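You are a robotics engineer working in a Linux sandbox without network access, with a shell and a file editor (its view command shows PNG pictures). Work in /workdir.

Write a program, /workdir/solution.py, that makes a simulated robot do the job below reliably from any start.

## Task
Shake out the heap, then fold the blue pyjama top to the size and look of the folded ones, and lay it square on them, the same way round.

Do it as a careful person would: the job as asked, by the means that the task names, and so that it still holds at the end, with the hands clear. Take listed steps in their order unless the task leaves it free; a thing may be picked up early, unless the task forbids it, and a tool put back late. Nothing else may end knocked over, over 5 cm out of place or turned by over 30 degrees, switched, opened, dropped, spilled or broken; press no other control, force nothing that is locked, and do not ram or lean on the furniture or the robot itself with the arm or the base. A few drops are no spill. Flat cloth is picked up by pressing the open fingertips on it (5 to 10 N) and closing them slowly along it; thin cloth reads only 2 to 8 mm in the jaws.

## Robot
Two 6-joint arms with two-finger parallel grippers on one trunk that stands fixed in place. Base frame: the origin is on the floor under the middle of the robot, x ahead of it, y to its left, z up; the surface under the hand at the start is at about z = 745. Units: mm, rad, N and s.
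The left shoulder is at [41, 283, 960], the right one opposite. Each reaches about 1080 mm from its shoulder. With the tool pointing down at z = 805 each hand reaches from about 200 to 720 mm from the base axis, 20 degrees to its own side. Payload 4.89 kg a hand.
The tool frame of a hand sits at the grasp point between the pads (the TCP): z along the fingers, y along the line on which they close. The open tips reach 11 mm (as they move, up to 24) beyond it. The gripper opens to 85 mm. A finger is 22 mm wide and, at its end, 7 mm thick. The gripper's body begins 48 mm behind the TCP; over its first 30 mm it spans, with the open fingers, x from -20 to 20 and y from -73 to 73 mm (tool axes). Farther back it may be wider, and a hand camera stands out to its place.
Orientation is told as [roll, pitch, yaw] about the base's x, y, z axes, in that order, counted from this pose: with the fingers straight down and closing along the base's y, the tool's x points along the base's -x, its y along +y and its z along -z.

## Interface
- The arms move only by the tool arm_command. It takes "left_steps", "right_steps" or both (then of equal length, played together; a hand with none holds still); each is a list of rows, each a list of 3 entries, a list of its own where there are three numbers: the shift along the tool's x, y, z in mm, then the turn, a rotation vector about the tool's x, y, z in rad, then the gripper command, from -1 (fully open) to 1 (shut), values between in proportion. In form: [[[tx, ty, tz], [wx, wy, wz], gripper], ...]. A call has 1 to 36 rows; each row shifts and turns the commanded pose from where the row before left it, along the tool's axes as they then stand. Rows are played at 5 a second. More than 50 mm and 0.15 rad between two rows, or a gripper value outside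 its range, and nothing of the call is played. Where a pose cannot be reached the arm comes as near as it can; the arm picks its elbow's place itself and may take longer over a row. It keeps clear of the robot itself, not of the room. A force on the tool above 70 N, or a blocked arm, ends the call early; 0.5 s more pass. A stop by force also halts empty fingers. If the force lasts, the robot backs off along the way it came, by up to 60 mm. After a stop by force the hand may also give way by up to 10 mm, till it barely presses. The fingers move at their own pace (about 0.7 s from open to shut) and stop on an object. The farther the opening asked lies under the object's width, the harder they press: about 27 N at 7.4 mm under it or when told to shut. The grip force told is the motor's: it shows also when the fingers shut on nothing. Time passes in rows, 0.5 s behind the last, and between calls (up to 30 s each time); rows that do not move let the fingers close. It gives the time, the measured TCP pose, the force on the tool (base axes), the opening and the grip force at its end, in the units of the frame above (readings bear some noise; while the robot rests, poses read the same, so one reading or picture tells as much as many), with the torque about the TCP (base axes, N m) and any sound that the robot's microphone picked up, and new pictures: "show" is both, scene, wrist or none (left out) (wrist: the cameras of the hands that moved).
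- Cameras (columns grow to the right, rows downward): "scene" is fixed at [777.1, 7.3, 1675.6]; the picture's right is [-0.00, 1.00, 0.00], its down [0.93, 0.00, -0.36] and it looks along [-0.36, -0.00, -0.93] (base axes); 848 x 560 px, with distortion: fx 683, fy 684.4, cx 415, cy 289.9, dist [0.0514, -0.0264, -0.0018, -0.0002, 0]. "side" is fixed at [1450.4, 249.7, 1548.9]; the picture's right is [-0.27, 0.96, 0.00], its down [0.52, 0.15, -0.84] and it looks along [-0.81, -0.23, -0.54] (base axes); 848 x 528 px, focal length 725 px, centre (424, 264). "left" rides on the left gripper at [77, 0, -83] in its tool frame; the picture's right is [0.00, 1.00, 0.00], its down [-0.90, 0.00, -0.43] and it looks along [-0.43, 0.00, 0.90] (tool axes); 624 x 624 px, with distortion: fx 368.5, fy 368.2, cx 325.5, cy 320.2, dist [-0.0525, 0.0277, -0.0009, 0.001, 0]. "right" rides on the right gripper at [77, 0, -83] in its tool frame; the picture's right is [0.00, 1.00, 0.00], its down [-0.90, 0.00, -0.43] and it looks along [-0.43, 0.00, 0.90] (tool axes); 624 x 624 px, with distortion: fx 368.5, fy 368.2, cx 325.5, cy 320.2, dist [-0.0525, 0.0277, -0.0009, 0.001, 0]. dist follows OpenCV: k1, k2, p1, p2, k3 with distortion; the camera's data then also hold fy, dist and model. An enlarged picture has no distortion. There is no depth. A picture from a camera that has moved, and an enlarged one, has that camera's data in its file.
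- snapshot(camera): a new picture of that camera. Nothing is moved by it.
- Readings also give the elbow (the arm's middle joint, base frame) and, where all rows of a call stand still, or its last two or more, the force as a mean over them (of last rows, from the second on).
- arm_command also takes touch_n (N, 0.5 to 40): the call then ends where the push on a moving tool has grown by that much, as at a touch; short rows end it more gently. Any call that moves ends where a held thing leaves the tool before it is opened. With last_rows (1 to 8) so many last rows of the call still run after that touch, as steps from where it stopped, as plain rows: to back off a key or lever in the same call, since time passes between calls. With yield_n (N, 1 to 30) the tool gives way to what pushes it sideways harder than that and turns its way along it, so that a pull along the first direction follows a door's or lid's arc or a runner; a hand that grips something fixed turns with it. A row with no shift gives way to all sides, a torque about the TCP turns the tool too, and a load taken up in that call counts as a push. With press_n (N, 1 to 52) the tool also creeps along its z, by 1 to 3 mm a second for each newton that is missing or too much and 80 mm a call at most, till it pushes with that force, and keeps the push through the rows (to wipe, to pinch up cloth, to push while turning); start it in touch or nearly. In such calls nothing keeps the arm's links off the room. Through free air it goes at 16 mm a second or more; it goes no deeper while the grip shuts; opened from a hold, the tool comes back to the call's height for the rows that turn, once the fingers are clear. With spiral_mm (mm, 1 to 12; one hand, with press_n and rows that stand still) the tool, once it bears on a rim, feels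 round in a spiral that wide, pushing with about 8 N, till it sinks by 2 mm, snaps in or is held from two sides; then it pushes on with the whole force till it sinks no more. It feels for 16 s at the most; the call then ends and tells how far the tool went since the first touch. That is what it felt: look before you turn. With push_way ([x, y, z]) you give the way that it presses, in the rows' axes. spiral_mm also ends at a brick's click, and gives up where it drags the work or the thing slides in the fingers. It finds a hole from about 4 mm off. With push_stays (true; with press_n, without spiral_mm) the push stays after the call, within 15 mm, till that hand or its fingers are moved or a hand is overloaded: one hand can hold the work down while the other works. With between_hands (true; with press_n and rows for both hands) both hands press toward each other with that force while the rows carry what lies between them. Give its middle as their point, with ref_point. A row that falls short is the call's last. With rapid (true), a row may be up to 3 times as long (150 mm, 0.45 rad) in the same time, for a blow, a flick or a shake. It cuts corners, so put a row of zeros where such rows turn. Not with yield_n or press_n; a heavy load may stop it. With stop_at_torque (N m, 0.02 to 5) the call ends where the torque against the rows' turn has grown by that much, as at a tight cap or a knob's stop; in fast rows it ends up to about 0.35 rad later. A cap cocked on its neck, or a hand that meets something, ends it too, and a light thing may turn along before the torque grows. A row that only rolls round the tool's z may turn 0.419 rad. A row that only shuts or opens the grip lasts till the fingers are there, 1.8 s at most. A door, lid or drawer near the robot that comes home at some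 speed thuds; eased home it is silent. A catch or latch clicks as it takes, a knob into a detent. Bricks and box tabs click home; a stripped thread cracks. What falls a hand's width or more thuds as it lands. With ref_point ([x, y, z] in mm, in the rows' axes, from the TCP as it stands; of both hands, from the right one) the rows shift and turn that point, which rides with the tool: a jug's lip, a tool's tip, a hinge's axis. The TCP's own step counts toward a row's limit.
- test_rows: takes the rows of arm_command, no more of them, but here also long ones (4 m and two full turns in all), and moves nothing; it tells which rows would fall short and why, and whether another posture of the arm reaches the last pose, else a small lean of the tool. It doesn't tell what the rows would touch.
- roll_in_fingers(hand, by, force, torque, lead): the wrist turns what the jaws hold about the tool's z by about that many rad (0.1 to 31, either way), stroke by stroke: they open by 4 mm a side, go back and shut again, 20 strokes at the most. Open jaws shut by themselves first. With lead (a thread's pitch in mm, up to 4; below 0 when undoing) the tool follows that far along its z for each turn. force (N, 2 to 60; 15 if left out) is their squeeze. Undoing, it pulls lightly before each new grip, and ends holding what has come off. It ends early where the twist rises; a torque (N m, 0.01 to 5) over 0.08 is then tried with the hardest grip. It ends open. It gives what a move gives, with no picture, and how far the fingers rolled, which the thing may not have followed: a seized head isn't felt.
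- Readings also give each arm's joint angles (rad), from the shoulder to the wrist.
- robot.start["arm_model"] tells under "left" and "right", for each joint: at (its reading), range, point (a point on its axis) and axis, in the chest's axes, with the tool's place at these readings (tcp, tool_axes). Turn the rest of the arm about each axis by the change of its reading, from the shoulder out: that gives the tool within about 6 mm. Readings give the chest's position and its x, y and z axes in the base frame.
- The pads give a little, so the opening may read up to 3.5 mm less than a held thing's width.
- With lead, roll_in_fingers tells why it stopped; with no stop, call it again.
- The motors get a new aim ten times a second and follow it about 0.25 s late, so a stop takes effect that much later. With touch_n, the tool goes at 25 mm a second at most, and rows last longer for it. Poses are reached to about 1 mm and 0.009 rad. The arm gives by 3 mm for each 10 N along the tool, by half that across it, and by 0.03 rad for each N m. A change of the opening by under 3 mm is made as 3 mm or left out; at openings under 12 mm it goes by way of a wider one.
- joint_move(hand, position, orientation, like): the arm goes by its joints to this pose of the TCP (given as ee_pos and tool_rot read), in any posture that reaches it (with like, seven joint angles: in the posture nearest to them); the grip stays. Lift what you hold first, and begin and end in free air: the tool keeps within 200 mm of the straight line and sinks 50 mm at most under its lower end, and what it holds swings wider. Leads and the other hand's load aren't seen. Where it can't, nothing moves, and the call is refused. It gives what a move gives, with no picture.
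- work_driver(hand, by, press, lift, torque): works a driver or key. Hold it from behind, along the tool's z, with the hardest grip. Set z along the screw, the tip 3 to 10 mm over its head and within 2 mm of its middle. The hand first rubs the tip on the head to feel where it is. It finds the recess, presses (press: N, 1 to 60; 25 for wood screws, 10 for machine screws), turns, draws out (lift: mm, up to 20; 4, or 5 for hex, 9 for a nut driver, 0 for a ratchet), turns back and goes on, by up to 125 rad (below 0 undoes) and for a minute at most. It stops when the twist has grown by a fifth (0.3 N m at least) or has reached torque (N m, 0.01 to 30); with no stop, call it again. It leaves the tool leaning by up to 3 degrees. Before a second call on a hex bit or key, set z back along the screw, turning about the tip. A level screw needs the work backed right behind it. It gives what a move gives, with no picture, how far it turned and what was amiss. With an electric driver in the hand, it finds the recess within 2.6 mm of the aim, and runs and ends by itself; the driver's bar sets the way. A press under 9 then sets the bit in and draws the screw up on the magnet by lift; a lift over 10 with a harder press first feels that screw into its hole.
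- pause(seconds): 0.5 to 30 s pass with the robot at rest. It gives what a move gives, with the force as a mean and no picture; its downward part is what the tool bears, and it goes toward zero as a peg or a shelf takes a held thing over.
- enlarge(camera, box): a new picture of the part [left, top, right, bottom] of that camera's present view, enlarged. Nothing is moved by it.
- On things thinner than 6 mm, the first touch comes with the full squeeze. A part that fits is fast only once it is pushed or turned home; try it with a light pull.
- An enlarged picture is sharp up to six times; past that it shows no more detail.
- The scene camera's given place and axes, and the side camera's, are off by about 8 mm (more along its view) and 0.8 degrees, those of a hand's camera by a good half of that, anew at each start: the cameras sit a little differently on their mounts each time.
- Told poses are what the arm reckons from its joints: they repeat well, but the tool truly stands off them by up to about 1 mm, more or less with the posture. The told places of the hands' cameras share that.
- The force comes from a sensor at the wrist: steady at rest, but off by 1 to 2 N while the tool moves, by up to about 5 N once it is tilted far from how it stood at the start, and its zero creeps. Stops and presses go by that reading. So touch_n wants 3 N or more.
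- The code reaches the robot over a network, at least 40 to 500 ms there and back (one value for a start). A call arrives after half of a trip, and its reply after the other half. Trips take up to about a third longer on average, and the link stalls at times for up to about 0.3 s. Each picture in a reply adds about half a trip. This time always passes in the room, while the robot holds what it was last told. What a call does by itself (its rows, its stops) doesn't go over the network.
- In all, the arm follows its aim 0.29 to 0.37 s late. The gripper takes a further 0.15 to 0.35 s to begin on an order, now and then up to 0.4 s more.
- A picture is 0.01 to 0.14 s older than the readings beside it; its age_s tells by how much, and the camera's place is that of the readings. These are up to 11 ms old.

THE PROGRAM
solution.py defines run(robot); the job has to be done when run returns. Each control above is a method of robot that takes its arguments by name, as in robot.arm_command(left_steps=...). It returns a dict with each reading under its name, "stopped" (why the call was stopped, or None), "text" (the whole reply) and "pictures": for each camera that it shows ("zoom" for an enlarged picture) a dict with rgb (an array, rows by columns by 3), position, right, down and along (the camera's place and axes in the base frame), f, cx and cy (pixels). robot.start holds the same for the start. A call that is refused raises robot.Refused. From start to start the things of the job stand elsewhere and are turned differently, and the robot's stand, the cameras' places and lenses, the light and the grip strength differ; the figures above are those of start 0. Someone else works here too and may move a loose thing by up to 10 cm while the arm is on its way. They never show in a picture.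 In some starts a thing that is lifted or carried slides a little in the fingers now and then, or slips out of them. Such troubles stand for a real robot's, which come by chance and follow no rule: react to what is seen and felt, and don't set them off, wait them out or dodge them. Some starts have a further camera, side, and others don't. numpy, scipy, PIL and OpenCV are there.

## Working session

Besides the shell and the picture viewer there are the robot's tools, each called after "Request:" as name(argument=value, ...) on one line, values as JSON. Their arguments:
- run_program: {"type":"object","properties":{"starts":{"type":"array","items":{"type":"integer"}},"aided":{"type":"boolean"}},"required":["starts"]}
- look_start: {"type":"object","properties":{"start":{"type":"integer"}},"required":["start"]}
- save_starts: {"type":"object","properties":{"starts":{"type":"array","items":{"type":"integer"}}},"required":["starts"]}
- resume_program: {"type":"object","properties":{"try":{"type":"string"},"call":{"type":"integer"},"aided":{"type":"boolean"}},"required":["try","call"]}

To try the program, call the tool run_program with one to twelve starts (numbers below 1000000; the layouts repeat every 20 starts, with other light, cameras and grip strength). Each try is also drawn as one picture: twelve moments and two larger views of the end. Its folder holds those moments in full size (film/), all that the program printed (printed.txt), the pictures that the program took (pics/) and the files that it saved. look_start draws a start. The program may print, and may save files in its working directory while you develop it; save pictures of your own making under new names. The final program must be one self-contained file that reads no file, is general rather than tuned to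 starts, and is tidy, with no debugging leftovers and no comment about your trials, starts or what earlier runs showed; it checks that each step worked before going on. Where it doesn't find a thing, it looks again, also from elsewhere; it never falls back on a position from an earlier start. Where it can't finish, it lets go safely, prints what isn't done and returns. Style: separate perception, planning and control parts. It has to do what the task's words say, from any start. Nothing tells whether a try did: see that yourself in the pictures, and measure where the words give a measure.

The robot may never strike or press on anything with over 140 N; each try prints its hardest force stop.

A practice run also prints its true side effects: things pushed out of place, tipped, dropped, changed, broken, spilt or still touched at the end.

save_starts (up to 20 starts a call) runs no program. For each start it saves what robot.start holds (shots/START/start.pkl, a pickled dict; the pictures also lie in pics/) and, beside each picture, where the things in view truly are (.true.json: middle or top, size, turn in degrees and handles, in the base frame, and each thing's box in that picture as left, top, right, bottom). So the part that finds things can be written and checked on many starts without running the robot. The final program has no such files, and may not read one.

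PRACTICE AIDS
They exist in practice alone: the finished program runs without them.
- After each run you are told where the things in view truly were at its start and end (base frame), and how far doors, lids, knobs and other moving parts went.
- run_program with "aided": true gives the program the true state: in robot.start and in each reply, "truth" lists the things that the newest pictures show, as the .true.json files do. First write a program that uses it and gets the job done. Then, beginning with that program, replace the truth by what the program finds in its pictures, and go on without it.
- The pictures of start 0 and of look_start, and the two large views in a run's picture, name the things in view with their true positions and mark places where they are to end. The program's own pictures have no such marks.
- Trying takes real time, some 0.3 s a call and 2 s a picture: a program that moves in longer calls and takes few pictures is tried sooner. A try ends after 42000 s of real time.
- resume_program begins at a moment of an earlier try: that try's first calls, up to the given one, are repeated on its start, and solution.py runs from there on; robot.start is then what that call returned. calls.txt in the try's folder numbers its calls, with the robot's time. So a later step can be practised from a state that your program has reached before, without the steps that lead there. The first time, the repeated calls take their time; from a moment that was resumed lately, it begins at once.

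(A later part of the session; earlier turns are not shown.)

```bash
cd /workdir; cat src/10_base.py src/40_plan.py src/70_job.py
```

```text
"""Shake out a pyjama top, fold it and lay it on the pile of folded ones.

Lengths are in mm and angles in degrees, in the robot's base frame.
"""
from dataclasses import dataclass, field, replace
from functools import cached_property, partial
from itertools import islice, permutations, product

import cv2
import numpy as np
from scipy import ndimage
from scipy.spatial.transform import Rotation

HANDS = ("left", "right")
SIDE = {"left": 1, "right": -1}
OTHER = {"left": "right", "right": "left"}
UP = np.array([0.0, 0.0, 1.0])
TABLE_Z = 745.0


class Setback(Exception):
    """A step did not work out; the garment has to be looked at anew."""


def heading(angle):
    """The level unit vector (x, y) at an azimuth."""
    angle = np.radians(angle)
    return np.stack([np.cos(angle), np.sin(angle)], -1)


def azimuth(vector):
    vector = np.asarray(vector)
    return np.degrees(np.arctan2(vector[..., 1], vector[..., 0]))


def wrap(angle, period=360.0):
    return (angle + period / 2) % period - period / 2


def length(vector):
    return np.linalg.norm(vector, axis=-1)


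def at_height(xy, z):
    xy = np.asarray(xy, float)[..., :2]
    return np.concatenate([xy, np.broadcast_to(z, xy.shape[:-1])[..., None]], -1)


@dataclass
class Frame:
    """A point on the table and an azimuth; on a garment that runs from the collar downward."""
    origin: np.ndarray
    axis: float

    def local(self, xy):
        offset = np.asarray(xy)[..., :2] - self.origin
        return np.stack([offset @ heading(self.axis), offset @ heading(self.axis + 90)], -1)

    def point(self, along, across):
        return (self.origin + np.multiply.outer(along, heading(self.axis))
                + np.multiply.outer(across, heading(self.axis + 90)))


@dataclass
class Box(Frame):
    """A rectangle round its origin."""
    length: float
    width: float
    top: float = TABLE_Z

    def corners(self, margin=0.0):
        return np.array([self.point(a * (self.length / 2 + margin), b * (self.width / 2 + margin))
                         for a, b in ((-1, -1), (-1, 1), (1, 1), (1, -1))])

    def distance(self, xy):
        """Distance from the outline, below zero inside."""
        excess = np.abs(self.local(xy)) - [self.length / 2, self.width / 2]
        return length(np.maximum(excess, 0)) + np.minimum(excess.max(-1), 0)


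# ---------------------------------------------------------------------------
# Planning: how to take the garment
# ---------------------------------------------------------------------------

HOVER_Z = TABLE_Z + 60
PILE_GAP = 38.0             # kept between the pile and the middle of a pinch
PARKED = {hand: Aim(np.array([520.0, SIDE[hand] * 380.0, TABLE_Z + 400]), 0.0) for hand in HANDS}
CAMERA_MOUNT = np.array([77.0, 0.0, -83.0])


@dataclass
class Grasp:
    """A place to pinch, the best line to close along and how far that line may be turned."""
    point: np.ndarray
    closing: float
    play: float = 0.0
    height: float = TABLE_Z + 5


@dataclass
class Hold:
    """Cloth held by one hand, or by both as if at the ends of a bar."""
    centre: np.ndarray
    bar: float                  # azimuth from the right hand to the left one
    span: float
    yaws: dict                  # of the holding hands' tools, counted from the bar

    @classmethod
    def of(cls, aims, hands=HANDS):
        points = np.array([aims[hand].point[:2] for hand in HANDS if hand in hands])
        across = points[0] - points[-1]
        bar = 90 + wrap(float(azimuth(across)) - 90) if len(points) == 2 else 90.0
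        neutral = {hand: neutral_yaw(hand, aims[hand].point) for hand in hands}
        yaws = {hand: neutral[hand] + wrap(aims[hand].yaw - neutral[hand]) - bar for hand in hands}
        return cls(points.mean(0), bar, float(length(across)), yaws)

    def at(self, centre, z, bar=None, lean=(0.0, 0.0)):
        bar = self.bar if bar is None else bar
        aims = {}
        for hand, yaw in self.yaws.items():
            point = at_height(centre + SIDE[hand] * self.span / 2 * heading(bar), z)
            neutral = neutral_yaw(hand, point)
            aims[hand] = Aim(point, np.clip(bar + yaw, neutral - 148, neutral + 148), np.array(lean, float))
        return aims


def bar_of(grasps):
    """The azimuth from the right hand's grasp to the left hand's."""
    return 90 + wrap(azimuth(grasps["left"].point - grasps["right"].point) - 90) if len(grasps) == 2 else 90.0


def neutral_yaw(hand, point):
    """The tool's yaw at a place when the last joint is in the middle of its range."""
    offset = point[:2] - ARM_BASE[hand][:2]
    return float(azimuth(offset) + SIDE[hand] * np.degrees(np.arcsin(WRIST_OFFSET / max(length(offset), 200))))


def pinch_strain(hand, xy, closing):
    """How far a pinch lies beyond what the hand does with ease."""
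    offset = xy - ARM_BASE[hand][:2]
    strain = np.maximum(length(offset) - 880, 0) / (0.3 + np.sin(np.radians(azimuth(offset) - closing)) ** 2)
    return strain + (strain / 10) ** 2


def approach(grasps, yaws):
    """Waypoints that bring open fingertips above the cloth, and then down to it."""
    return [{hand: Aim(at_height(grasp.point, max(grasp.height + rise, floor)), yaws[hand], level_tips=rise < 100)
             for hand, grasp in grasps.items()} for rise, floor in ((100, TABLE_Z + 140), (30, HOVER_Z), (5, TABLE_Z))]


def grasp_yaws(grasps, turn, pile):
    """Ways to set the tools for these grasps that leave room for a turn afterwards, the easiest first."""
    choices = []
    for hand, grasp in grasps.items():
        found = []
        for offset in np.arange(-(grasp.play // 15), grasp.play // 15 + 1) * 15.0:
            for yaw in grasp.closing + offset + np.array([-90.0, 90.0]):
                leans = np.arange(-40, 41, 4.0)[:, None] * heading(yaw)
                rotation = tool_rotation(yaw, leans)
                posture = Posture(hand, at_height(grasp.point, grasp.height + 5) - TIP * rotation[..., 2], rotation)
                cost = length(leans) + 0.06 * np.abs(posture.roll) + np.maximum(np.abs(posture.roll - turn) - 135, 0)
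                cost = np.where(posture.workable(pile), cost, np.inf).min()
                if len(grasps) == 2:
                    across = grasps[OTHER[hand]].point - grasp.point
                    camera_inside = max(0.0, -np.cos(np.radians(yaw - azimuth(across))))
                    cost += np.clip(260 - length(across), 0, 140) / 8 * camera_inside
                if np.isfinite(cost):
                    found.append((cost + 18 * (offset / max(grasp.play, 15)) ** 2, yaw))
        choices.append(sorted(found)[:6])
    ranked = sorted(product(*choices), key=lambda choice: sum(cost for cost, _ in choice))
    return [{hand: yaw for hand, (_, yaw) in zip(grasps, choice)} for choice in ranked]


def clear_of(pile, grasps):
    return all(pile.distance(grasp.point) > PILE_GAP for grasp in grasps.values())


def corner_grasps(garment, pile, shunned):
    """Grasps that open the garment further, the most promising first: (grasps, whether they take the hem).

    Shunned is a list of places, each with the price of taking hold there.
    """
    def worth(hand, corner):
        price = sum(price for place, price in shunned if length(place - corner.point) < 60)
        strain = min(pinch_strain(hand, corner.point, corner.outward + turn) for turn in (-45, 0, 45))
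        return 300 * corner.sharpness + 0.3 * min(corner.stitched, 30) - price - 0.4 * strain

    options = []
    for left, right in permutations(garment.corners, 2):
        span, askew = length(left.point - right.point), abs(wrap(azimuth(left.point - right.point) - 90))
        if span > 110 and askew < 105:
            straightness, stitched = garment.edge_between(left, right)
            stitched = min(stitched, span)
            long_enough = np.clip(max(span - 190, stitched - 120) / 50, 0, 1)
            straight = np.clip((straightness - 0.82) / 0.1, 0, 1) * long_enough
            score = (0.5 * min(span, 330) + straight * (30 + 0.6 * stitched) - 0.8 * max(askew - 55, 0)
                     + worth("left", left) + worth("right", right))
            options.append((score, {"left": left, "right": right}, straight > 0.5 and stitched > max(0.5 * span, 130)))
    options += [(worth(hand, corner) - 60, {hand: corner}, False) for hand in HANDS for corner in garment.corners]
    ranked = [({hand: Grasp(corner.point, corner.outward, 45) for hand, corner in corners.items()}, hem)
              for _, corners, hem in sorted(options, key=lambda option: -option[0])]
    ranked += [({hand: Grasp(garment.centre, 0.0, 90)}, False) for hand in HANDS]
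    return [(grasps, hem) for grasps, hem in ranked if clear_of(pile, grasps)]


def shoulder_grasps(frame, along, across, height=TABLE_Z + 5):
    """Grasps on both sides of the collar, each for the hand that it suits, the better way round first."""
    flank = 1 if heading(frame.axis + 90)[1] > 0 else -1
    ways = (flank, -flank) if abs(heading(frame.axis + 90)[1]) < 0.3 else (flank,)
    return [{hand: Grasp(frame.point(along, way * SIDE[hand] * across), frame.axis - 15 * way * SIDE[hand], 30, height)
             for hand in HANDS} for way in ways]


def viewpoints(target, radius, pile, least_slant=0, turns=(0,)):
    """Aims from which both hand cameras take in a circle on the table, the steepest view first."""
    distance = np.clip(radius / np.tan(np.radians(21)), 470, 700)
    for turn, slant in product(turns, np.radians(np.arange(least_slant, 45, 5))):
        aims = {}
        for hand in HANDS:
            camera = np.array([target[0] - distance * np.sin(slant), 0.7 * target[1] + SIDE[hand] * 125,
                               TABLE_Z + distance * np.cos(slant)])
            sight, yaw = at_height(target, TABLE_Z) - camera, SIDE[hand] * turn
            lean = heading(azimuth(sight)) * np.degrees(np.arctan2(length(sight[:2]), -sight[2])) - 7.3 * heading(yaw)
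            aims[hand] = Aim(camera + tool_rotation(yaw, lean) @ (TIP * UP - CAMERA_MOUNT), yaw, lean, rigid=True)
        if all(Posture(hand, *pose_of(aim)).workable(pile) for hand, aim in aims.items()):
            yield [aims]


# ---------------------------------------------------------------------------
# Planning: how to lay the garment
# ---------------------------------------------------------------------------

SHOULDER_PINCH = (4.0, 115.0)               # in the shoulders' frame; close to the edge, so that the collar can't flop over
HEM_DROP, SHOULDER_DROP = 385.0, 364.0      # how far the top hangs below hands that hold it there
ABOVE_SHOULDERS = 44.0      # what the collar adds to the length of cloth that is held by the shoulders
FOLD_LOSS = 15.0            # cloth taken up by the rounding of a fold
FOLD_CREEP = 6.0            # how far a fold that hangs free works its way outward
CARRY_REACH = 1045.0
# Back over a fold: how far ahead of its end and how high, as shares of the top layer's length, and the tools' lean.
BOTTOM_RETURN = ((0.68, 0.82, 0), (0.34, 0.55, 0), (0.10, 0.40, 0), (0.0, 0.28, 0), (0.0, 0.11, 0))
SIDE_RETURN = ((0.67, 0.72, 10), (0.32, 0.37, 30), (0.085, 0.17, 40), (0.0, 0.125, 40))


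def placements(bars):
    """A grid of places before the robot, each with every one of the bar directions."""
    x, y, bar = (grid.ravel() for grid in np.meshgrid(np.arange(520, 1061, 20.0), np.arange(-420, 421, 20.0), bars))
    return np.stack([x, y], -1), bar


def crowding(origin, way, outline, table, pile):
    """How far an outline, set at each origin and turned to its way, runs into the pile or off the table."""
    points = origin[:, None] + outline[:, :1] * heading(way)[:, None] + outline[:, 1:] * heading(way + 90)[:, None]
    return np.maximum(30 - pile.distance(points).min(1), 0) + np.maximum(15 + table.distance(points).max(1), 0)


def best_places(cost, origin, way, outline, table, pile, count=24):
    """Indices of cheap places that differ from each other, with a price on crowding the pile or the table's edge."""
    ranking = np.flatnonzero(np.isfinite(cost))
    for part in (outline[::11], outline):
        total = cost[ranking] + 6 * crowding(origin[ranking], way[ranking], part, table, pile)
        ranking = ranking[np.argsort(total)[:1500]]
    chosen = []
    for i in ranking:
        if len(chosen) < count and all(way[i] != way[j] or length(origin[i] - origin[j]) > 55 for j in chosen):
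            chosen.append(i)
    return chosen


def rectangle(near, far, width):
    along, across = np.linspace(near, far, 9), np.linspace(-width / 2, width / 2, 13)
    return np.array([(a, b) for a in along for b in across[[0, -1]]] + [(a, b) for a in along[[0, -1]] for b in across])


def free_travel(hold, origin, bar, way):
    """How far the bar can go from the origin along the way before a hand runs out of reach."""
    travel = np.inf
    for hand in hold.yaws:
        offset = origin + SIDE[hand] * hold.span / 2 * heading(bar) - ARM_BASE[hand][:2]
        ahead = (offset * heading(way)).sum(-1)
        spare = np.sqrt(np.maximum(ahead ** 2 + CARRY_REACH ** 2 - length(offset) ** 2, 0)) - ahead
        travel = np.minimum(travel, np.where(length(offset - 50 * heading(way)) < CARRY_REACH, spare, -1000))
    return travel


def hanging_place(table, pile):
    """A free place above the table that both hands reach with ease."""
    origin, way = placements([0.0])
    return origin[np.argmin(length(origin - [800, 0]) + 3 * crowding(origin, way, rectangle(-90, 90, 240), table, pile))]


def lifting_path(hold, place, rise):
    return [hold.at(hold.centre + 0.2 * (place - hold.centre), TABLE_Z + 130),
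            hold.at(place, TABLE_Z + rise, np.clip(hold.bar, 50, 130))]


def spreading_paths(hold, drop, low_span, table, pile):
    """Paths that lay hanging cloth out so that its low end can be pinched next, the best first."""
    origin, bar = placements(np.arange(25, 156, 10.0))
    origin, bar, way = np.tile(origin, (2, 1)), np.tile(bar, 2), np.r_[bar - 90, bar + 90]
    travel = np.minimum(free_travel(hold, origin, bar, way), drop)
    cost = 1.5 * (drop - travel) + 0.15 * np.abs(bar - hold.bar) + 2.0 * np.maximum(np.abs(bar - 90) - 55, 0)
    for hand in HANDS:
        cost += pinch_strain(hand, origin + 45 * heading(way) + SIDE[hand] * low_span / 2 * heading(bar), way)
    cost[travel < 0.6 * drop] = np.inf
    outline = np.r_[rectangle(0, 70, low_span + 50), rectangle(70, 170, SLEEVE_SPAN - 40),
                    rectangle(170, drop, max(hold.span + 30, BODY_WIDTH))]
    for i in best_places(cost, origin, way, outline, table, pile):
        profile = [(-60, drop + 30), (15, drop - 30), (travel[i], max(drop - travel[i], 26)), (travel[i], 24)]
        yield [hold.at(origin[i] + ahead * heading(way[i]), TABLE_Z + rise, bar[i]) for ahead, rise in profile]


def doubling_path(hold, end, bar, surface, drop, top_length, way_back):
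    """Lay hanging cloth down along the end frame's axis, then bring the hands back over it to that frame."""
    landing = 2 * top_length - drop + FOLD_LOSS
    profile = [(landing - 25, drop + 25, 0), (landing + 35, drop - 15, 0),
               (top_length + 15, drop - top_length + landing + 10, 0)]
    profile += [(ahead * top_length, rise * top_length, lean) for ahead, rise, lean in way_back]
    return [hold.at(end.point(ahead, 0.0), surface + rise, bar, lean * heading(end.axis)) for ahead, rise, lean in profile]


def pile_flank(pile):
    """The side of the garment, +1 for the wearer's left, by which it is carried to the pile."""
    return 1 if heading(pile.axis)[1] > 0 else -1


def bottom_fold_places(facing, folded_length, table, pile):
    """Where to lay the top front up with its bottom folded under, the best place first.

    Facing is +1 if the left hand has the wearer's left shoulder, and -1 if it has the other.
    Each frame's origin lies midway between the hands as they let go.
    """
    top_length, flank = folded_length - ABOVE_SHOULDERS, pile_flank(pile)
    hold = Hold(np.zeros(2), 90.0, SHOULDER_SPAN, dict.fromkeys(HANDS))
    origin, slant = placements(np.arange(20, 66, 5.0))
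    way = flank * (90 - facing * (90 - slant))
    bar = way + 90 * facing
    cost = 0.8 * np.abs(slant - 45) + 5 * np.maximum(top_length + 15 - free_travel(hold, origin, bar, way), 0)
    for hand in HANDS:
        along = top_length - 20 if SIDE[hand] == flank else 40
        cost += pinch_strain(hand, origin + along * heading(way) + flank * 90 * heading(way + 90), way + 90)
        cost += 0.1 * pinch_strain(hand, origin + SIDE[hand] * hold.span / 2 * heading(bar), way)
    outline = np.r_[rectangle(-ABOVE_SHOULDERS, top_length, BODY_WIDTH), rectangle(0, 150, SLEEVE_SPAN - 40)]
    hem = 2 * top_length - SHOULDER_DROP + FOLD_LOSS
    for i in best_places(cost, origin, way, outline, table, pile):
        yield HalfFold(Frame(origin[i], way[i]), -ABOVE_SHOULDERS, hem, top_length)


def bottom_fold_path(hold, top, facing, lifting_place):
    """Lift the top by its shoulders and let it double itself onto the table."""
    hold = replace(hold, span=hold.span + 3)
    bar = 90 + wrap(top.frame.axis + 90 * facing - 90)
    return (lifting_path(hold, lifting_place, SHOULDER_DROP + 40)
            + doubling_path(hold, top.frame, bar, TABLE_Z, SHOULDER_DROP, top.fold, BOTTOM_RETURN))


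def side_grasps(top, half_width, pile):
    """Pairs of pinches through all layers, on the line that is to become one side of the folded top, the best first."""
    flank = pile_flank(pile)
    far = top.fold_at(flank * half_width) - 30
    for near in np.clip(top.hem + 30, top.collar + 76, far - 110) - np.array([0.0, 12.0, 24.0]):
        grasps = {hand: Grasp(top.frame.point(far if SIDE[hand] == flank else near, flank * half_width),
                              top.frame.axis + 90, height=TABLE_Z + 12) for hand in HANDS}
        if clear_of(pile, grasps):
            yield grasps


def stacking_path(hold, top, half_width, pile):
    """Lift a half folded top by its side and let it double itself onto the pile."""
    hold, flank = replace(hold, span=hold.span + 2), pile_flank(pile)
    along = top.frame.local(hold.centre)[0] - (top.collar + top.fold) / 2 - FOLD_CREEP
    end = Frame(pile.point(along, flank * (half_width - 8)), pile.axis - 90 * flank)
    bar = pile.axis + 90 - 90 * flank
    path = doubling_path(hold, end, bar, pile.top + 6, BODY_WIDTH / 2 + half_width - 14, 2 * half_width - 6, SIDE_RETURN)
    lifted = hold.centre - flank * 50 * heading(top.frame.axis + 90)
    before = Hold.of(path[0]).centre - 70 * heading(end.axis)
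    return [hold.at(lifted, TABLE_Z + 130), hold.at(lifted, pile.top + 335), hold.at(before, pile.top + 335, bar)] + path


# ---------------------------------------------------------------------------
# The job
# ---------------------------------------------------------------------------

MOST_ROUNDS, MOST_STACKINGS = 22, 4
TIME_LIMIT, TIME_TO_REFOLD = 750.0, 220.0
OPEN_ENOUGH = 0.77


def stack_fault(stack, top, pile):
    """What is wrong with the folded top on the pile, or None. Top is what it was like before the last fold."""
    front = stack.front
    if front is None or front.neckline < 0.78:
        return "its collar and front don't lie smooth on top"
    ends = pile.local(front.frame.point(np.array([top.collar, top.fold]), 0.0))
    if np.abs(ends - [(-pile.length / 2 - 3, 0), (pile.length / 2 + 3, 0)]).max() > 19:
        return "it doesn't lie square on the pile"
    with_collar = replace(pile, origin=pile.point(-3.0, 0.0), length=pile.length + 6)
    if with_collar.distance(front.outline).max() > 18:
        return "it sticks out over the pile"
    return None


class Job:
    def __init__(self, robot):
        self.hands = Hands(robot)
        self.eyes = Eyes(self.hands)
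        self.place, self.radius = None, 180.0       # where the top is expected, and how far it may spread
        self.spreadings = self.stackings = 0
        self.most_open = self.length_trim = 0.0
        self.on_pile = False
        self.last_held, self.repeats, self.missed = [], 0, []
        self.undone = "the heap isn't shaken out, and the top is neither folded nor laid on the pile"

    def work(self):
        for _ in range(MOST_ROUNDS):
            try:
                self.advance()
            except Setback as trouble:
                print("Looking again, as", trouble)
                self.set_down()
            time_left = TIME_LIMIT - self.hands.reading["time_s"] - TIME_TO_REFOLD * self.on_pile
            if self.undone is None or self.stackings == MOST_STACKINGS or time_left < 0:
                return

    def advance(self):
        """Look at how things lie, and do the next step that this allows."""
        if self.hands.pile is None:
            self.place = self.eyes.survey()
        if self.on_pile:
            return self.take_off_pile()
        self.eyes.check_pile()
        garment = self.eyes.find_garment(self.place, self.radius)
        if garment is None:
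            self.on_pile = True
            raise Setback("the top doesn't lie loose on the table")
        self.place, self.most_open = garment.centre, max(self.most_open, garment.openness)
        shoulders = garment.shoulders() if self.spreadings else None
        for grasps in self.shoulder_options(shoulders):
            if self.most_open < OPEN_ENOUGH - 0.02 * max(self.spreadings - 3, 0):
                if self.take(grasps):
                    return self.spread(SHOULDER_DROP + 20, BODY_WIDTH - 30, None)
            elif self.fold_bottom(grasps, shoulders):
                return self.stack(self.check_fold(shoulders.face_up))
        shunned = [(place, 35.0 * (1 + self.repeats)) for place in self.last_held] + [(place, 90.0) for place in self.missed]
        for grasps, hem in corner_grasps(garment, self.hands.pile, shunned)[:30]:
            if self.take(grasps):
                return self.spread(HEM_DROP, SHOULDER_SPAN, 320.0) if hem else self.spread(None, BODY_WIDTH - 30, 460.0)
        raise Setback("the arms can't get at the cloth")

    def take(self, grasps, turn=None, onward=None):
        """Pinch the cloth; False if the arms can't get at these grasps or can't go on from there."""
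        routes = self.hands.reach_for(grasps, 90 - bar_of(grasps) if turn is None else turn, onward)
        if routes is None:
            return False
        empty = self.hands.take(grasps, routes)
        if empty:
            self.missed += [grasps[hand].point for hand in empty]
            raise Setback("a pinch came up empty")
        again = all(any(length(grasp.point - place) < 60 for place in self.last_held) for grasp in grasps.values())
        self.repeats = self.repeats + 1 if again else 0
        return True

    def shoulder_options(self, shoulders):
        for grasps in shoulder_grasps(shoulders.frame, *SHOULDER_PINCH) if shoulders else []:
            misses = sum(length(grasp.point - place) < 15 for grasp in grasps.values() for place in self.missed)
            if clear_of(self.hands.pile, grasps) and misses < 2:
                yield grasps

    def take_off_pile(self):
        """Lift the top off the pile again, by its collar if that shows, and lay it out."""
        pile = self.hands.pile
        self.on_pile = False
        front = self.eyes.see_stack().front
        options = shoulder_grasps(front.frame, 32.0, 62.0, pile.top + 12) if front else []
        options += [{hand: Grasp(pile.origin, pile.axis, 90, pile.top + 12)} for hand in HANDS]
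        if not any(self.take(grasps) for grasps in options):
            raise Setback("the arms can't get at the cloth on the pile")
        self.undone = "the top is neither folded nor laid on the pile"
        self.spread(HEM_DROP, BODY_WIDTH - 30, None)

    def spread(self, drop, low_span, widest):
        """Lift what the hands hold, stretch it up to the widest span, shake it and lay it out flat."""
        hands, table, pile = self.hands, self.eyes.table, self.hands.pile
        hold = hands.hold()
        hands.move(lifting_path(hold, hanging_place(table, pile), (drop or 370) + 25))
        hold = hands.pull_taut(widest) if widest and len(hold.yaws) == 2 else hands.hold()
        hands.shake(hold, 1 if drop else 2)
        self.lay_out(hold, drop or np.clip(0.8 * FLAT_AREA / max(hold.span, 1), 320, 410), low_span)
        self.spreadings += 1

    def lay_out(self, hold, drop, low_span):
        paths = spreading_paths(hold, drop, low_span, self.eyes.table, self.hands.pile)
        route = self.hands.first_route(paths, "there is no room to lay the cloth out")
        self.hands.follow(route, shift=42)
        ends = [Hold.of(station, hold.yaws).centre for station in route if station[next(iter(hold.yaws))].point[2] > TABLE_Z + drop - 40]
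        self.release((ends[-1] + self.hands.hold().centre) / 2, WIDE_VIEW)

    def release(self, place, radius):
        holding, aims = self.hands.holding(), self.hands.aims()
        self.place, self.radius = place, radius
        self.last_held, self.missed = [aims[hand].point[:2] for hand in holding], []
        self.hands.let_go(holding)

    def folded_size(self):
        """The length that the top is to get, and how far from its middle the sides are folded."""
        return self.hands.pile.length + 7, self.hands.pile.width / 2 - 2.5

    def can_stack(self, top):
        """Whether the arms could go on from a half folded top, even if it came to lie a little off."""
        pile, half_width = self.hands.pile, self.folded_size()[1]
        for error in (-15.0, 15.0):
            off = replace(top, frame=Frame(top.frame.point(error, 0.0), top.frame.axis))
            path = partial(stacking_path, top=off, half_width=half_width, pile=pile)
            if not any(self.hands.reach_for(grasps, wrap(pile.axis - top.frame.axis), path)
                       for grasps in islice(side_grasps(off, half_width, pile), 1)):
                return False
        return True

    def fold_bottom(self, grasps, shoulders):
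        """Lift the top by its shoulders and lay it down with its bottom folded under; False if the arms can't."""
        hands, table, pile = self.hands, self.eyes.table, self.hands.pile
        facing = shoulders.facing(bar_of(grasps))
        lifting_place = (self.place + hanging_place(table, pile)) / 2
        places = bottom_fold_places(facing, self.folded_size()[0] + self.length_trim, table, pile)
        for top in islice(filter(self.can_stack, places), 4):
            path = partial(bottom_fold_path, top=top, facing=facing, lifting_place=lifting_place)
            if self.take(grasps, wrap(top.frame.axis + 90 * facing - 90) + 90 - bar_of(grasps), path):
                self.undone = "the top is neither folded nor laid on the pile"
                waypoints = path(hands.hold())
                hands.move(waypoints[:3], rest=2)
                hands.move(waypoints[3:], shift=32)
                self.release(top.frame.point(0.4 * top.fold, 0.0), 210.0)
                return True
        return False

    def check_fold(self, pinched_in_front):
        """The half folded top, if it is fit to go on with."""
        self.eyes.check_pile()
        garment = self.eyes.find_garment(self.place, self.radius, TABLE_Z + 16)
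        if garment is None:
            raise Setback("the top isn't where it was folded")
        self.place, top = garment.centre, measure_half_fold(garment, pinched_in_front)
        excess = top.fold - top.collar - self.folded_size()[0]
        if abs(excess) > 16:
            self.length_trim = np.clip(self.length_trim - 0.6 * excess, -15, 15)
            raise Setback("the folded length is off by %d mm" % excess)
        return top

    def stack(self, top):
        """Fold the sides under while laying the top on the pile."""
        hands, pile, half_width = self.hands, self.hands.pile, self.folded_size()[1]
        path = partial(stacking_path, top=top, half_width=half_width, pile=pile)
        if not any(self.take(grasps, wrap(pile.axis - top.frame.axis), path) for grasps in side_grasps(top, half_width, pile)):
            raise Setback("the arms can't get at the folded top's side")
        waypoints = path(hands.hold())
        hands.move(waypoints[:3], shift=38, rest=2)
        hands.move(waypoints[3:], shift=30)
        self.on_pile, self.stackings = True, self.stackings + 1
        self.release(pile.origin, WIDE_VIEW)
        fault = stack_fault(self.eyes.see_stack(), top, pile)
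        self.undone = fault and "the folded top lies on the pile, but " + fault
        if fault:
            raise Setback(fault)

    def set_down(self):
        """Leave on the table whatever the hands still hold, and get them clear of it."""
        hands = self.hands
        try:
            holding = hands.holding()
            if any(hands.aims()[hand].point[2] > hands.pile.top + 60 for hand in holding):
                if len(holding) == 1:
                    hands.let_go([OTHER[holding[0]]])
                    hands.travel([[{OTHER[holding[0]]: PARKED[OTHER[holding[0]]]}]])
                self.lay_out(hands.hold(), 410.0, BODY_WIDTH - 30)
        except Setback as trouble:
            print("Letting go here, as", trouble)
        try:
            low = [hand for hand in HANDS if hands.opening[hand] == 0 or hands.aims()[hand].point[2] < HOVER_Z + 40]
            if low:
                hands.let_go(low)
        except Setback as trouble:
            print("The hands aren't clear, as", trouble)


def run(robot):
    job = Job(robot)
    job.work()
    print("Not done: %s." % job.undone if job.undone else "The top lies folded on the pile.")
```

View /tmp/m.png

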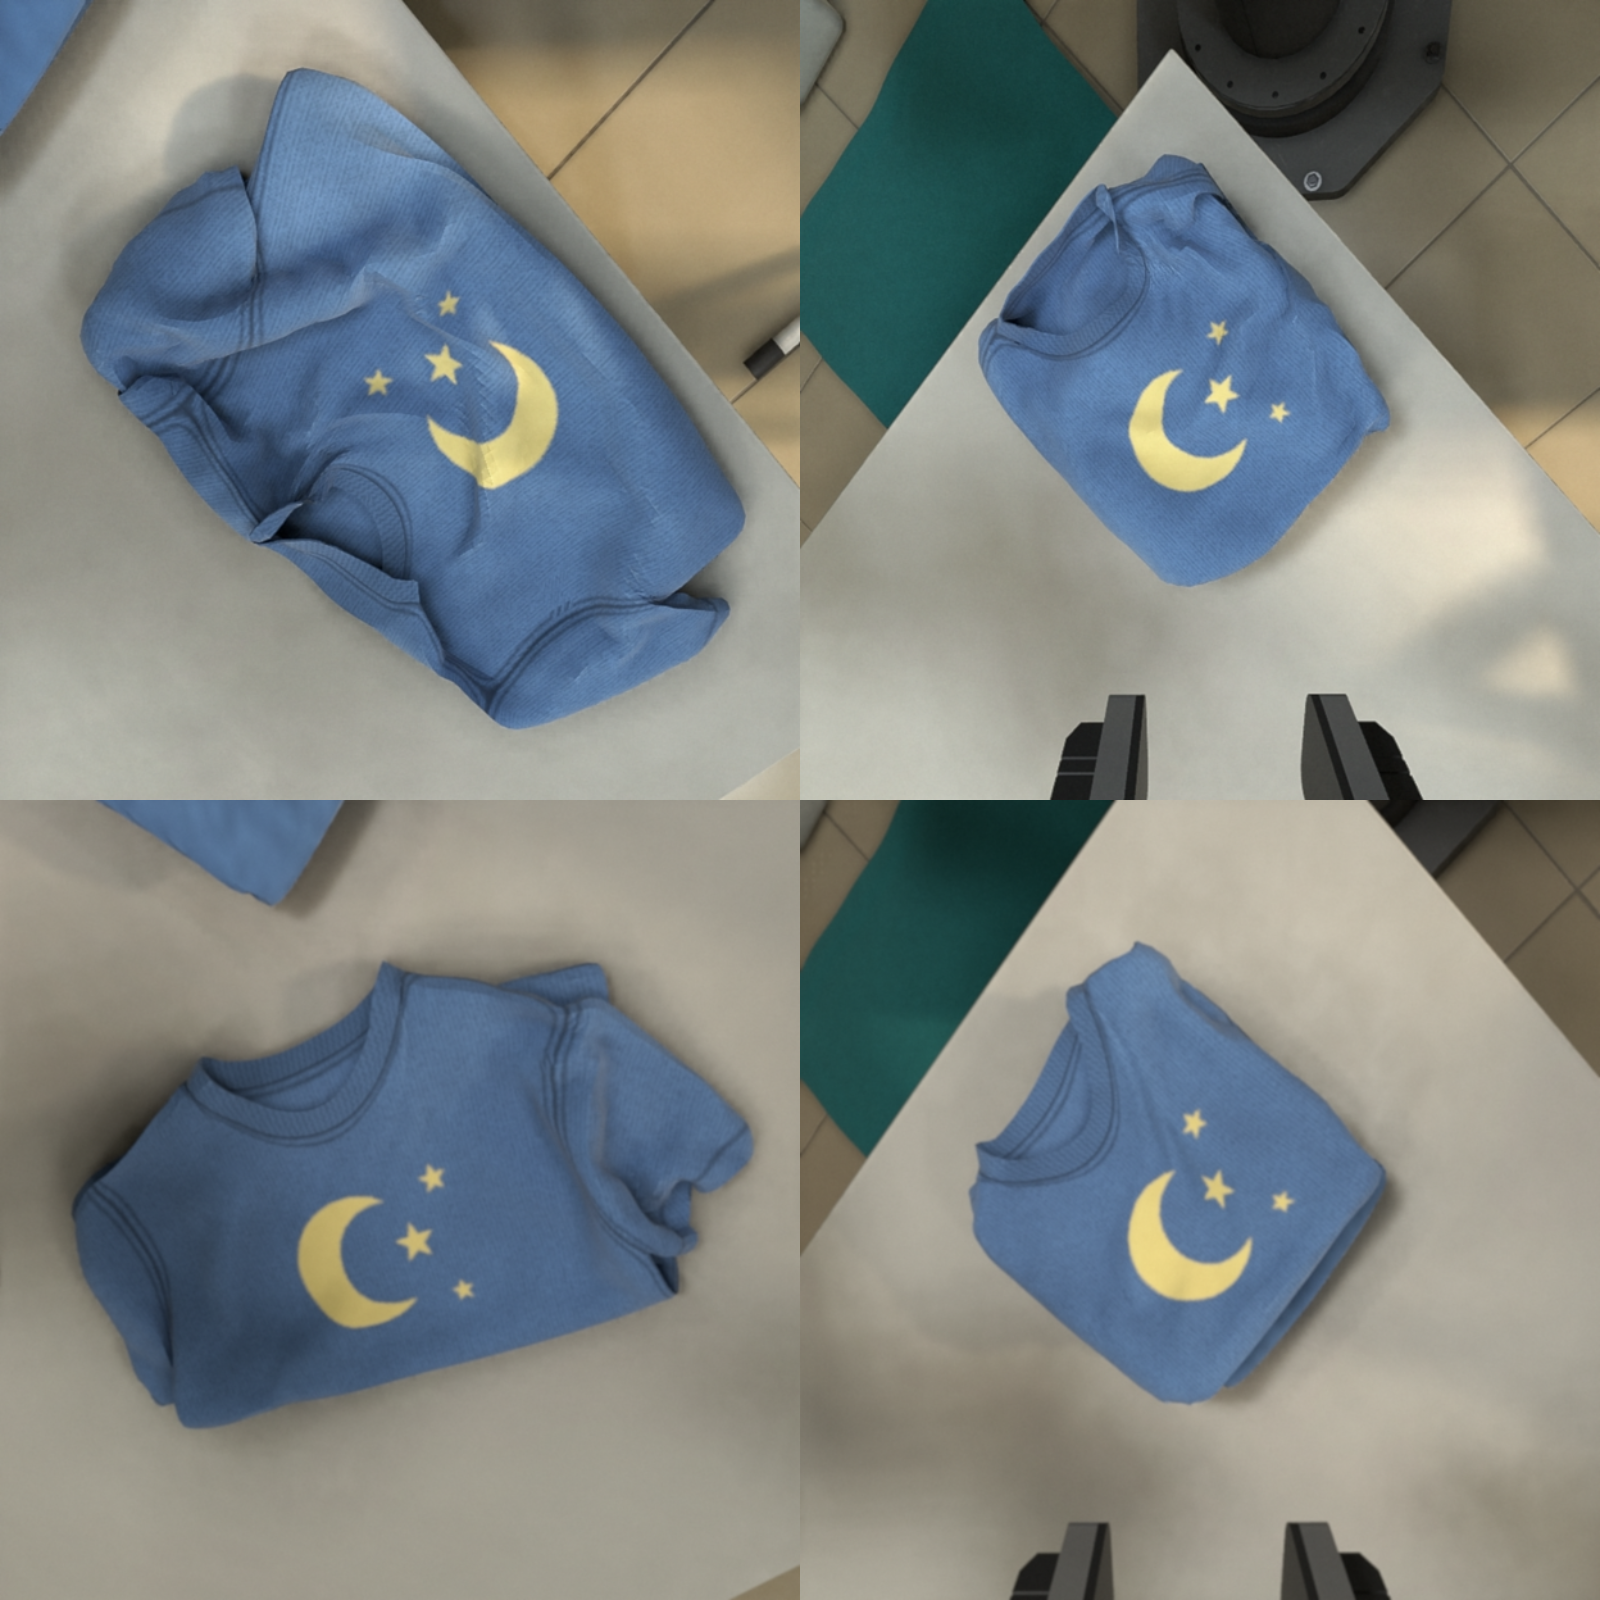

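```bash
cd /workdir; cat src/24_garment.py src/50_control.py
```

```text
# ---------------------------------------------------------------------------
# Perception: the garment
# ---------------------------------------------------------------------------

# The top as it lies flat, front up: down from the collar's points, and across toward the wearer's left.
FLAT_AREA = 152000.0
TOP_EDGE = np.array([(13, 0), (12, 25), (7, 40), (1, 49), (10, 58), (17, 75), (29, 100), (44, 130)], float)
ARMHOLE = np.array([(52, 128), (62, 124), (72, 122), (82, 120), (92, 119), (102, 119), (112, 121)], float)
NECKLINE = np.array([(62 - across ** 2 / 80, across) for across in range(-30, 31, 5)])
PRINT = np.array([(135, -23.5), (134, 23), (105, 43), (167, 43)])      # the moon and its three stars
SHOULDER_SPAN, SHOULDER_EDGE = 230.0, 36.5
BODY_WIDTH, SLEEVE_SPAN = 308.0, 450.0
CONTOUR_STEP = 2.0


def mean_frame(frames):
    return Frame(np.mean([frame.origin for frame in frames], axis=0),
                 float(azimuth(sum(heading(frame.axis) for frame in frames))))


@dataclass
class Corner:
    """A part of the outline that sticks out."""
    index: int
    point: np.ndarray           # well inside its tip
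    outward: float
    sharpness: float
    stitched: float             # the length of stitched edge beside it


@dataclass
class Shoulders:
    frame: Frame                # its origin lies midway between the two shoulders' edges
    face_up: bool
    misfit: float

    def belong_to(self, print_frame):
        along, across = print_frame.local(self.frame.origin)
        return abs(along - SHOULDER_EDGE) < 45 and abs(across) < 35 and abs(wrap(self.frame.axis - print_frame.axis)) < 15

    def facing(self, bar):
        """+1 if a bar from the right hand to the left one points to the wearer's left, else -1."""
        return 1 if (abs(wrap(bar - self.frame.axis - 90)) < 90) == self.face_up else -1


@dataclass
class Front:
    frame: Frame                # at the collar, as the print gives it
    outline: np.ndarray
    neckline: float             # how plainly it shows


def contour_of(view, mask):
    """Evenly spaced points round a mask, anticlockwise."""
    contours = cv2.findContours(mask.astype(np.uint8), cv2.RETR_EXTERNAL, cv2.CHAIN_APPROX_NONE)[0]
    points = view.corner + view.step * max(contours, key=len)[:, 0, ::-1]
    if cv2.contourArea(points.astype(np.float32), oriented=True) < 0:
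        points = points[::-1]
    points = ndimage.gaussian_filter1d(points, 1.5, axis=0, mode="wrap")
    run = np.r_[0, np.cumsum(length(np.diff(points, axis=0)))]
    return np.stack([np.interp(np.arange(0, run[-1], CONTOUR_STEP), run, values) for values in points.T], -1)


def stitched_edge(views, contour):
    """Where a line of stitches runs a finger's width inside the outline, as at a hem or a cuff."""
    normals = heading(azimuth(ndimage.gaussian_filter1d(contour, 6, axis=0, order=1, mode="wrap")) + 90)[:, None]
    points = contour[:, None] + np.arange(10.0, 20.0)[:, None] * normals
    strength = np.max([view.line_strength(points, normals) for view in views], axis=0)
    return ndimage.uniform_filter1d(strength, 13, axis=0, mode="wrap").max(1) > 0.6


def find_corners(view, mask, contour, stitched, radius=44.0):
    cells = view.grid[::3, ::3][mask[::3, ::3]]
    fill = cv2.filter2D(mask.astype(np.float32), -1, disc(radius) / disc(radius).sum(), borderType=cv2.BORDER_CONSTANT)
    fill = view.sample(fill, contour)
    corners = []
    for index in np.flatnonzero((fill == ndimage.minimum_filter1d(fill, 35, mode="wrap")) & (fill < 0.43)):
        tip = contour[index]
        near = cells[length(cells - tip) < 1.6 * radius]
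        outward = azimuth(tip - near.mean(0))
        cap = near[((near - tip) @ heading(outward) > -30) & (length(near - tip) < radius)]
        beside = CONTOUR_STEP * stitched.take(index + np.arange(-20, 21), mode="wrap").sum()
        corners.append(Corner(int(index), cap.mean(0), float(outward), 0.5 - float(fill[index]), float(beside)))
    return corners


def find_print(view, mask):
    """The frame at the collar that the moon and stars give, or None if they don't lie smooth and whole."""
    marks = print_marks(view, mask)
    axis = print_axis(marks)
    if axis is None:
        return None
    points = np.array([point for point, _ in marks])
    frame = Frame(points[0] - Frame(np.zeros(2), axis).point(*PRINT[0]), axis)
    gaps = length(frame.point(*PRINT.T)[:, None] - points)
    shown = gaps.min(1) < 16
    if shown.sum() < 3:
        return None
    seen, drawn = (p[:, 0] + 1j * p[:, 1] for p in (points[gaps.argmin(1)[shown]], PRINT[shown]))
    turn = np.angle(((seen - seen.mean()) * (drawn - drawn.mean()).conj()).sum())
    origin = seen.mean() - drawn.mean() * np.exp(1j * turn)
    return Frame(np.array([origin.real, origin.imag]), float(np.degrees(turn)))


def neckline_strength(view, frame):
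    """From 0 to 1: how plainly the seam round the front of the collar shows where the frame has it."""
    shifts = np.array(list(product(np.arange(-10.0, 11.0), np.arange(-8.0, 9.0, 2))))[:, None]
    normals = heading(frame.axis + np.degrees(np.arctan(NECKLINE[:, 1] / 40)))
    return float(view.line_strength(frame.point(*np.moveaxis(NECKLINE + shifts, -1, 0)), normals).mean(1).max())


def shoulder_lines(contour):
    """Stretches of the outline that have the shape of two shoulders and a collar: (misfit, frame)."""
    ahead = contour[(np.arange(len(contour))[:, None] + np.arange(170)) % len(contour)]
    far = length(ahead - contour[:, None]) >= SHOULDER_SPAN
    found = []
    for stretch, end in zip(ahead[::2], far.argmax(1)[::2]):
        if end:
            frame = Frame((stretch[0] + stretch[end]) / 2, float(azimuth(stretch[end] - stretch[0])) + 90)
            along, across = frame.local(stretch[:end]).T
            drawn = np.interp(np.abs(across), *TOP_EDGE.T[::-1]) - SHOULDER_EDGE
            found.append((float(np.sqrt(np.mean((along - drawn) ** 2))), frame))
    return sorted((pair for pair in found if pair[0] < 9), key=lambda pair: pair[0])


def find_shoulders(view, mask):
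    """The shoulders, if they lie flat with the collar between them and an armhole seam on each side."""
    shifts = np.arange(-14.0, 15.0)[:, None]
    best = None
    for misfit, frame in shoulder_lines(contour_of(view, mask))[:40]:
        sideways, downward = heading(frame.axis + 90), heading(frame.axis)
        seams = [view.line_strength(frame.point(ARMHOLE[:, 0] - SHOULDER_EDGE, side * (ARMHOLE[:, 1] + shifts)), sideways)
                 for side in (1, -1)]
        seams = [ndimage.maximum_filter1d(seam, 5, axis=0).mean(1).max() for seam in seams]
        collar = view.line_strength(frame.point(np.arange(20.0, 42.0)[:, None] - SHOULDER_EDGE, np.arange(-24, 25, 6.0)), downward)
        collar = ndimage.maximum_filter1d(collar, 5, axis=0).mean(1).max()
        chest = view.sample(mask, frame.point(np.arange(20, 141, 20.0)[:, None], np.arange(-110, 111, 20.0))).mean()
        misfit += 5 * (2 - sum(seams)) + 4 * (1 - collar) + 40 * (1 - chest)
        if misfit < 9.5 and min(seams) > 0.4 and (best is None or misfit < best[0]):
            best = misfit, frame
    if best is None:
        return None
    misfit, frame = best
    chest = frame.point(np.arange(50, 161, 2.0)[:, None], np.arange(-70, 51, 2.0))
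    return Shoulders(frame, view.sample(mask & view.light, chest).mean() > 0.04, misfit)


class Garment:
    """The top as both hand cameras see it at a height; a pile beside it is left out."""

    def __init__(self, pictures, centre, z, pile=None):
        self.views = [TopView(picture, centre, 340, z) for picture in pictures]
        self.unknown = [~view.seen | (pile is not None and view.hidden_by(pile, 12)) for view in self.views]
        self.masks = [(pieces(opened(view.cloth() & ~unknown, 3), 1) or [np.zeros_like(unknown)])[0]
                      for view, unknown in zip(self.views, self.unknown)]
        either = self.masks[0] | self.masks[1]
        parts = pieces(either & (self.masks[0] | self.unknown[0]) & (self.masks[1] | self.unknown[1]), 2500)
        if not parts:
            raise Setback("the top isn't where it was expected")
        self.mask = parts[0]
        view = self.views[0]
        self.centre, self.openness = view.middle(self.mask), view.area(self.mask) / FLAT_AREA
        self.contour = contour_of(view, self.mask)
        self.stitched = stitched_edge(self.views, self.contour)
        self.corners = find_corners(view, self.mask, self.contour, self.stitched)

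    def shoulders(self):
        found = [find_shoulders(view, mask) for view, mask in zip(self.views, self.masks) if mask.any()]
        found = [one for one in found if one and (self.front is None or one.belong_to(self.front.frame))]
        found.sort(key=lambda one: one.misfit)
        if not found:
            return None
        agreeing = [one.frame for one in found if length(one.frame.origin - found[0].frame.origin) < 25]
        return replace(found[0], frame=mean_frame(agreeing))

    @cached_property
    def front(self):
        """The front, if the print on it shows."""
        frames = list(map(find_print, self.views, self.masks))
        shown = [seen for seen in zip(self.views, self.masks, frames) if seen[2]]
        if not shown:
            return None
        views, masks, frames = zip(*shown)
        mask = common_mask(views, masks, [frame.point(*PRINT[0]) for frame in frames])
        return Front(mean_frame(frames), contour_of(views[0], mask), max(map(neckline_strength, views, frames)))

    def edge_between(self, first, second):
        """Of the shorter way round between two corners: how straight it is, and its stitched length."""
        count = len(self.contour)
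        start, steps = min(((a.index, (b.index - a.index) % count) for a, b in ((first, second), (second, first))),
                           key=lambda way: way[1])
        stretch = (start + np.arange(steps + 1)) % count
        chord = length(self.contour[first.index] - self.contour[second.index])
        return chord / (CONTOUR_STEP * steps), CONTOUR_STEP * self.stitched[stretch].sum()


@dataclass
class HalfFold:
    """The top lying front up with its bottom folded under: how far down a frame its edges lie."""
    frame: Frame
    collar: float
    hem: float
    fold: float
    slope: float = 0.0

    def fold_at(self, across):
        return self.fold + self.slope * across


def measure_half_fold(garment, pinched_in_front):
    front = garment.front
    if front is None or front.neckline < 0.48:
        raise Setback("the front doesn't lie smooth on top after the first fold")
    along, across = front.frame.local(front.outline).T
    edge = (np.abs(across) < 105) & (along > PRINT[0, 0] + 15)
    if edge.sum() < 50:
        raise Setback("the fold doesn't show")
    slope, fold = np.polyfit(across[edge], along[edge], 1)
    # The side that was pinched is drawn toward the shoulders, and a bent collar straightens when the top is lifted.
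    lowest_collar, front_length = (6.0, 384.0) if pinched_in_front else (-13.0, 400.0)
    top = HalfFold(front.frame, min(along[np.abs(across) < 65].min(), lowest_collar), 2 * fold - front_length, fold, slope)
    if abs(slope) > 0.12 or np.abs(along - top.fold_at(across))[edge].max() > 12:
        raise Setback("the fold isn't straight")
    low = across[along > fold - 45]
    if min(low.max(), -low.min()) < BODY_WIDTH / 2 - 35:
        raise Setback("the top is gathered at the fold")
    if top.collar < -38 or along.min() < top.collar - 5:
        raise Setback("cloth sticks out above the collar")
    return top


# ---------------------------------------------------------------------------
# Control: the hands
# ---------------------------------------------------------------------------

FULL_OPENING, PINCH_OPENING, RELEASE_OPENING = 85.0, 38.0, 30.0
PINCH_FORCE = 7.0
HOLDING_WIDTH = 1.2         # the jaws read less than this when they are empty
CLOSING_RAMP = (28.0, 19.0, 10.0, 0.0, 0.0, 0.0, 0.0)
FREE_ROWS, CLOTH_ROWS = 36, 16      # the most rows in a call; with cloth the grip is checked more often


def in_parts(items, most):
    """The items in as few even parts as can be."""
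    bounds = np.linspace(0, len(items), -(-len(items) // most) + 1).round().astype(int)
    return [items[start:end] for start, end in zip(bounds, bounds[1:])]


class Hands:
    """Moves the arms and keeps the newest readings."""

    def __init__(self, robot):
        self.robot = robot
        self.reading = robot.start
        self.pile = None
        self.opening = dict.fromkeys(HANDS, PINCH_OPENING)

    def force(self, hand):
        return np.array(self.reading[hand + "_ft_force"], float)

    def pose(self, hand):
        rotation = Rotation.from_euler("xyz", self.reading[hand + "_tool_rot"]).as_matrix() @ FINGERS_DOWN
        return np.array(self.reading[hand + "_ee_pos"], float), rotation

    def aims(self):
        return {hand: aim_of(*self.pose(hand)) for hand in HANDS}

    def holding(self):
        return [hand for hand in HANDS if self.opening[hand] == 0 and self.reading[hand + "_grip_width"] > HOLDING_WIDTH]

    def hold(self):
        return Hold.of(self.aims(), self.holding())

    def plan(self, waypoints, start=None):
        return plan_route(start or self.aims(), waypoints, self.pile)

    def first_route(self, paths, trouble):
        for path in paths:
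            route = self.plan(path)
            if route:
                return route
        raise Setback(trouble)

    def row(self, hand, shift=(0, 0, 0), turn=(0, 0, 0), opening=None):
        opening = self.opening[hand] if opening is None else opening
        return [list(map(float, shift)), list(map(float, turn)), float(1 - 2 * opening / FULL_OPENING)]

    def rows(self, hand, poses):
        return [self.row(hand, axes.T @ (next_tcp - tcp), Rotation.from_matrix(axes.T @ next_axes).as_rotvec())
                for (tcp, axes), (next_tcp, next_axes) in zip([self.pose(hand)] + poses, poses)]

    def command(self, rows, **options):
        held = self.holding()
        try:
            self.reading = self.robot.arm_command(**{hand + "_steps": steps for hand, steps in rows.items()}, **options)
        except self.robot.Refused as refusal:
            self.reading = self.robot.pause(seconds=0.5)
            raise Setback("a move was refused: %s" % refusal) from refusal
        if self.holding() != held and "press_n" not in options:
            raise Setback("the cloth slipped from the fingers")
        if self.reading["stopped"] and "touch_n" not in options:
            raise Setback("a move ended early: %s" % self.reading["stopped"])

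    def play(self, poses, hands, **options):
        rows = {hand: self.rows(hand, [pair[hand] for pair in poses]) for hand in hands}
        if any(length(shift) > 50 or length(turn) > 0.15 for steps in rows.values() for shift, turn, _ in steps):
            options["rapid"] = True
        self.command(rows, **options)

    def follow(self, route, shift=ROW_SHIFT, rest=0):
        hands = [hand for hand in HANDS if route[-1][hand] is not route[0][hand]]
        poses = sample_route(route, shift)
        poses += poses[-1:] * rest
        for part in in_parts(poses, CLOTH_ROWS if self.holding() else FREE_ROWS):
            self.play(part, hands)
        for hand in hands:
            if length(self.pose(hand)[0] - poses[-1][hand][0]) > 15:
                raise Setback("the %s arm fell short of its goal" % hand)

    def move(self, waypoints, **options):
        self.follow(self.first_route([waypoints], "no clear way for the arms"), **options)

    def travel(self, paths):
        """Take the empty hands along the first path that works, by way of the sides if need be."""
        paths = list(paths)
        detours = [[], [PARKED]] + [[{hand: PARKED[hand]} for hand in order] for order in permutations(HANDS)]
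        self.follow(self.first_route((way + path for way in detours for path in paths), "no clear way for the arms"), rest=1)

    def feel(self, route, hands, force):
        """Follow a short route slowly, until a hand meets a force."""
        for part in in_parts(sample_route(route, 5.0), CLOTH_ROWS):
            self.play(part, hands, touch_n=force)
            if self.reading["stopped"]:
                return

    def pinch(self, route, hands):
        """Sink along the route, press the open fingertips on the cloth and close them slowly along it."""
        unloaded = {hand: self.force(hand)[2] for hand in hands}
        self.feel(route, hands, 4.0)
        down = np.mean([self.pose(hand)[1].T @ -UP for hand in hands], axis=0)
        press = {"press_n": PINCH_FORCE + float(np.clip(np.mean(list(unloaded.values())), -3, 3)),
                 "push_way": (down / length(down)).tolist()}
        for _ in range(5):
            self.command({hand: [self.row(hand)] * 3 for hand in hands}, **press)
            if all(self.force(hand)[2] - unloaded[hand] > 0.55 * PINCH_FORCE for hand in hands):
                break
        self.opening.update(dict.fromkeys(hands, 0.0))
        # The tips rock by a millimetre as they close, as a row that stands still would wait for the full squeeze.
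        self.command({hand: [self.row(hand, ((-1) ** i, 0, 0), opening=opening) for i, opening in enumerate(CLOSING_RAMP)]
                      for hand in hands}, **press)

    def pull_taut(self, limit):
        """Draw the hands apart until the cloth between them is straight; returns the hold with a little slack."""
        hold = self.hold()
        route = self.plan([replace(hold, span=limit).at(hold.centre, self.aims()["left"].point[2])])
        if route and limit > hold.span + 5:
            self.feel(route, HANDS, 3.0)
        hold = self.hold()
        return replace(hold, span=hold.span - 14)

    def shake(self, hold, strokes):
        """Jerk the hanging cloth up and down."""
        hands = self.holding()
        z = self.aims()[hands[0]].point[2]
        route = self.first_route(([hold.at(hold.centre, z + rise)] for rise in (110, 70)), "no room to shake the cloth")
        high = {hand: pose_of(route[-1][hand]) for hand in hands}
        low = {hand: (tcp - (route[-1][hand].point[2] - z) * UP, axes) for hand, (tcp, axes) in high.items()}
        self.play([high, high, low, low] * strokes, hands)

    def let_go(self, hands=HANDS):
        """Open the fingers, draw them back off the cloth and lift them."""
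        self.opening.update(dict.fromkeys(hands, RELEASE_OPENING))
        self.command({hand: [self.row(hand)] for hand in hands})
        self.command({hand: [self.row(hand, (0, 0, -22))] * 2 + [self.row(hand, self.pose(hand)[1].T @ UP * 30)] * 2
                      for hand in hands})

    def reach_for(self, grasps, turn=0.0, onward=None):
        """A route down to the grasps that allows a turn and the onward path after it, or None."""
        aside = [{hand: PARKED[hand]} for hand in HANDS if hand not in grasps]
        for yaws in grasp_yaws(grasps, turn, self.pile)[:12]:
            *above, down = approach(grasps, yaws)
            route = self.plan(aside + above)
            descent = route and self.plan([down], route[-1])
            if descent and (onward is None or self.plan(onward(Hold.of(descent[-1], grasps)), descent[-1])):
                return route, descent
        return None

    def take(self, grasps, routes):
        """Pinch the cloth; returns the hands that came up empty."""
        self.opening.update(dict.fromkeys(grasps, PINCH_OPENING))
        self.follow(routes[0], rest=1)
        self.pinch(routes[1], list(grasps))
        return [hand for hand in grasps if hand not in self.holding()]
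```

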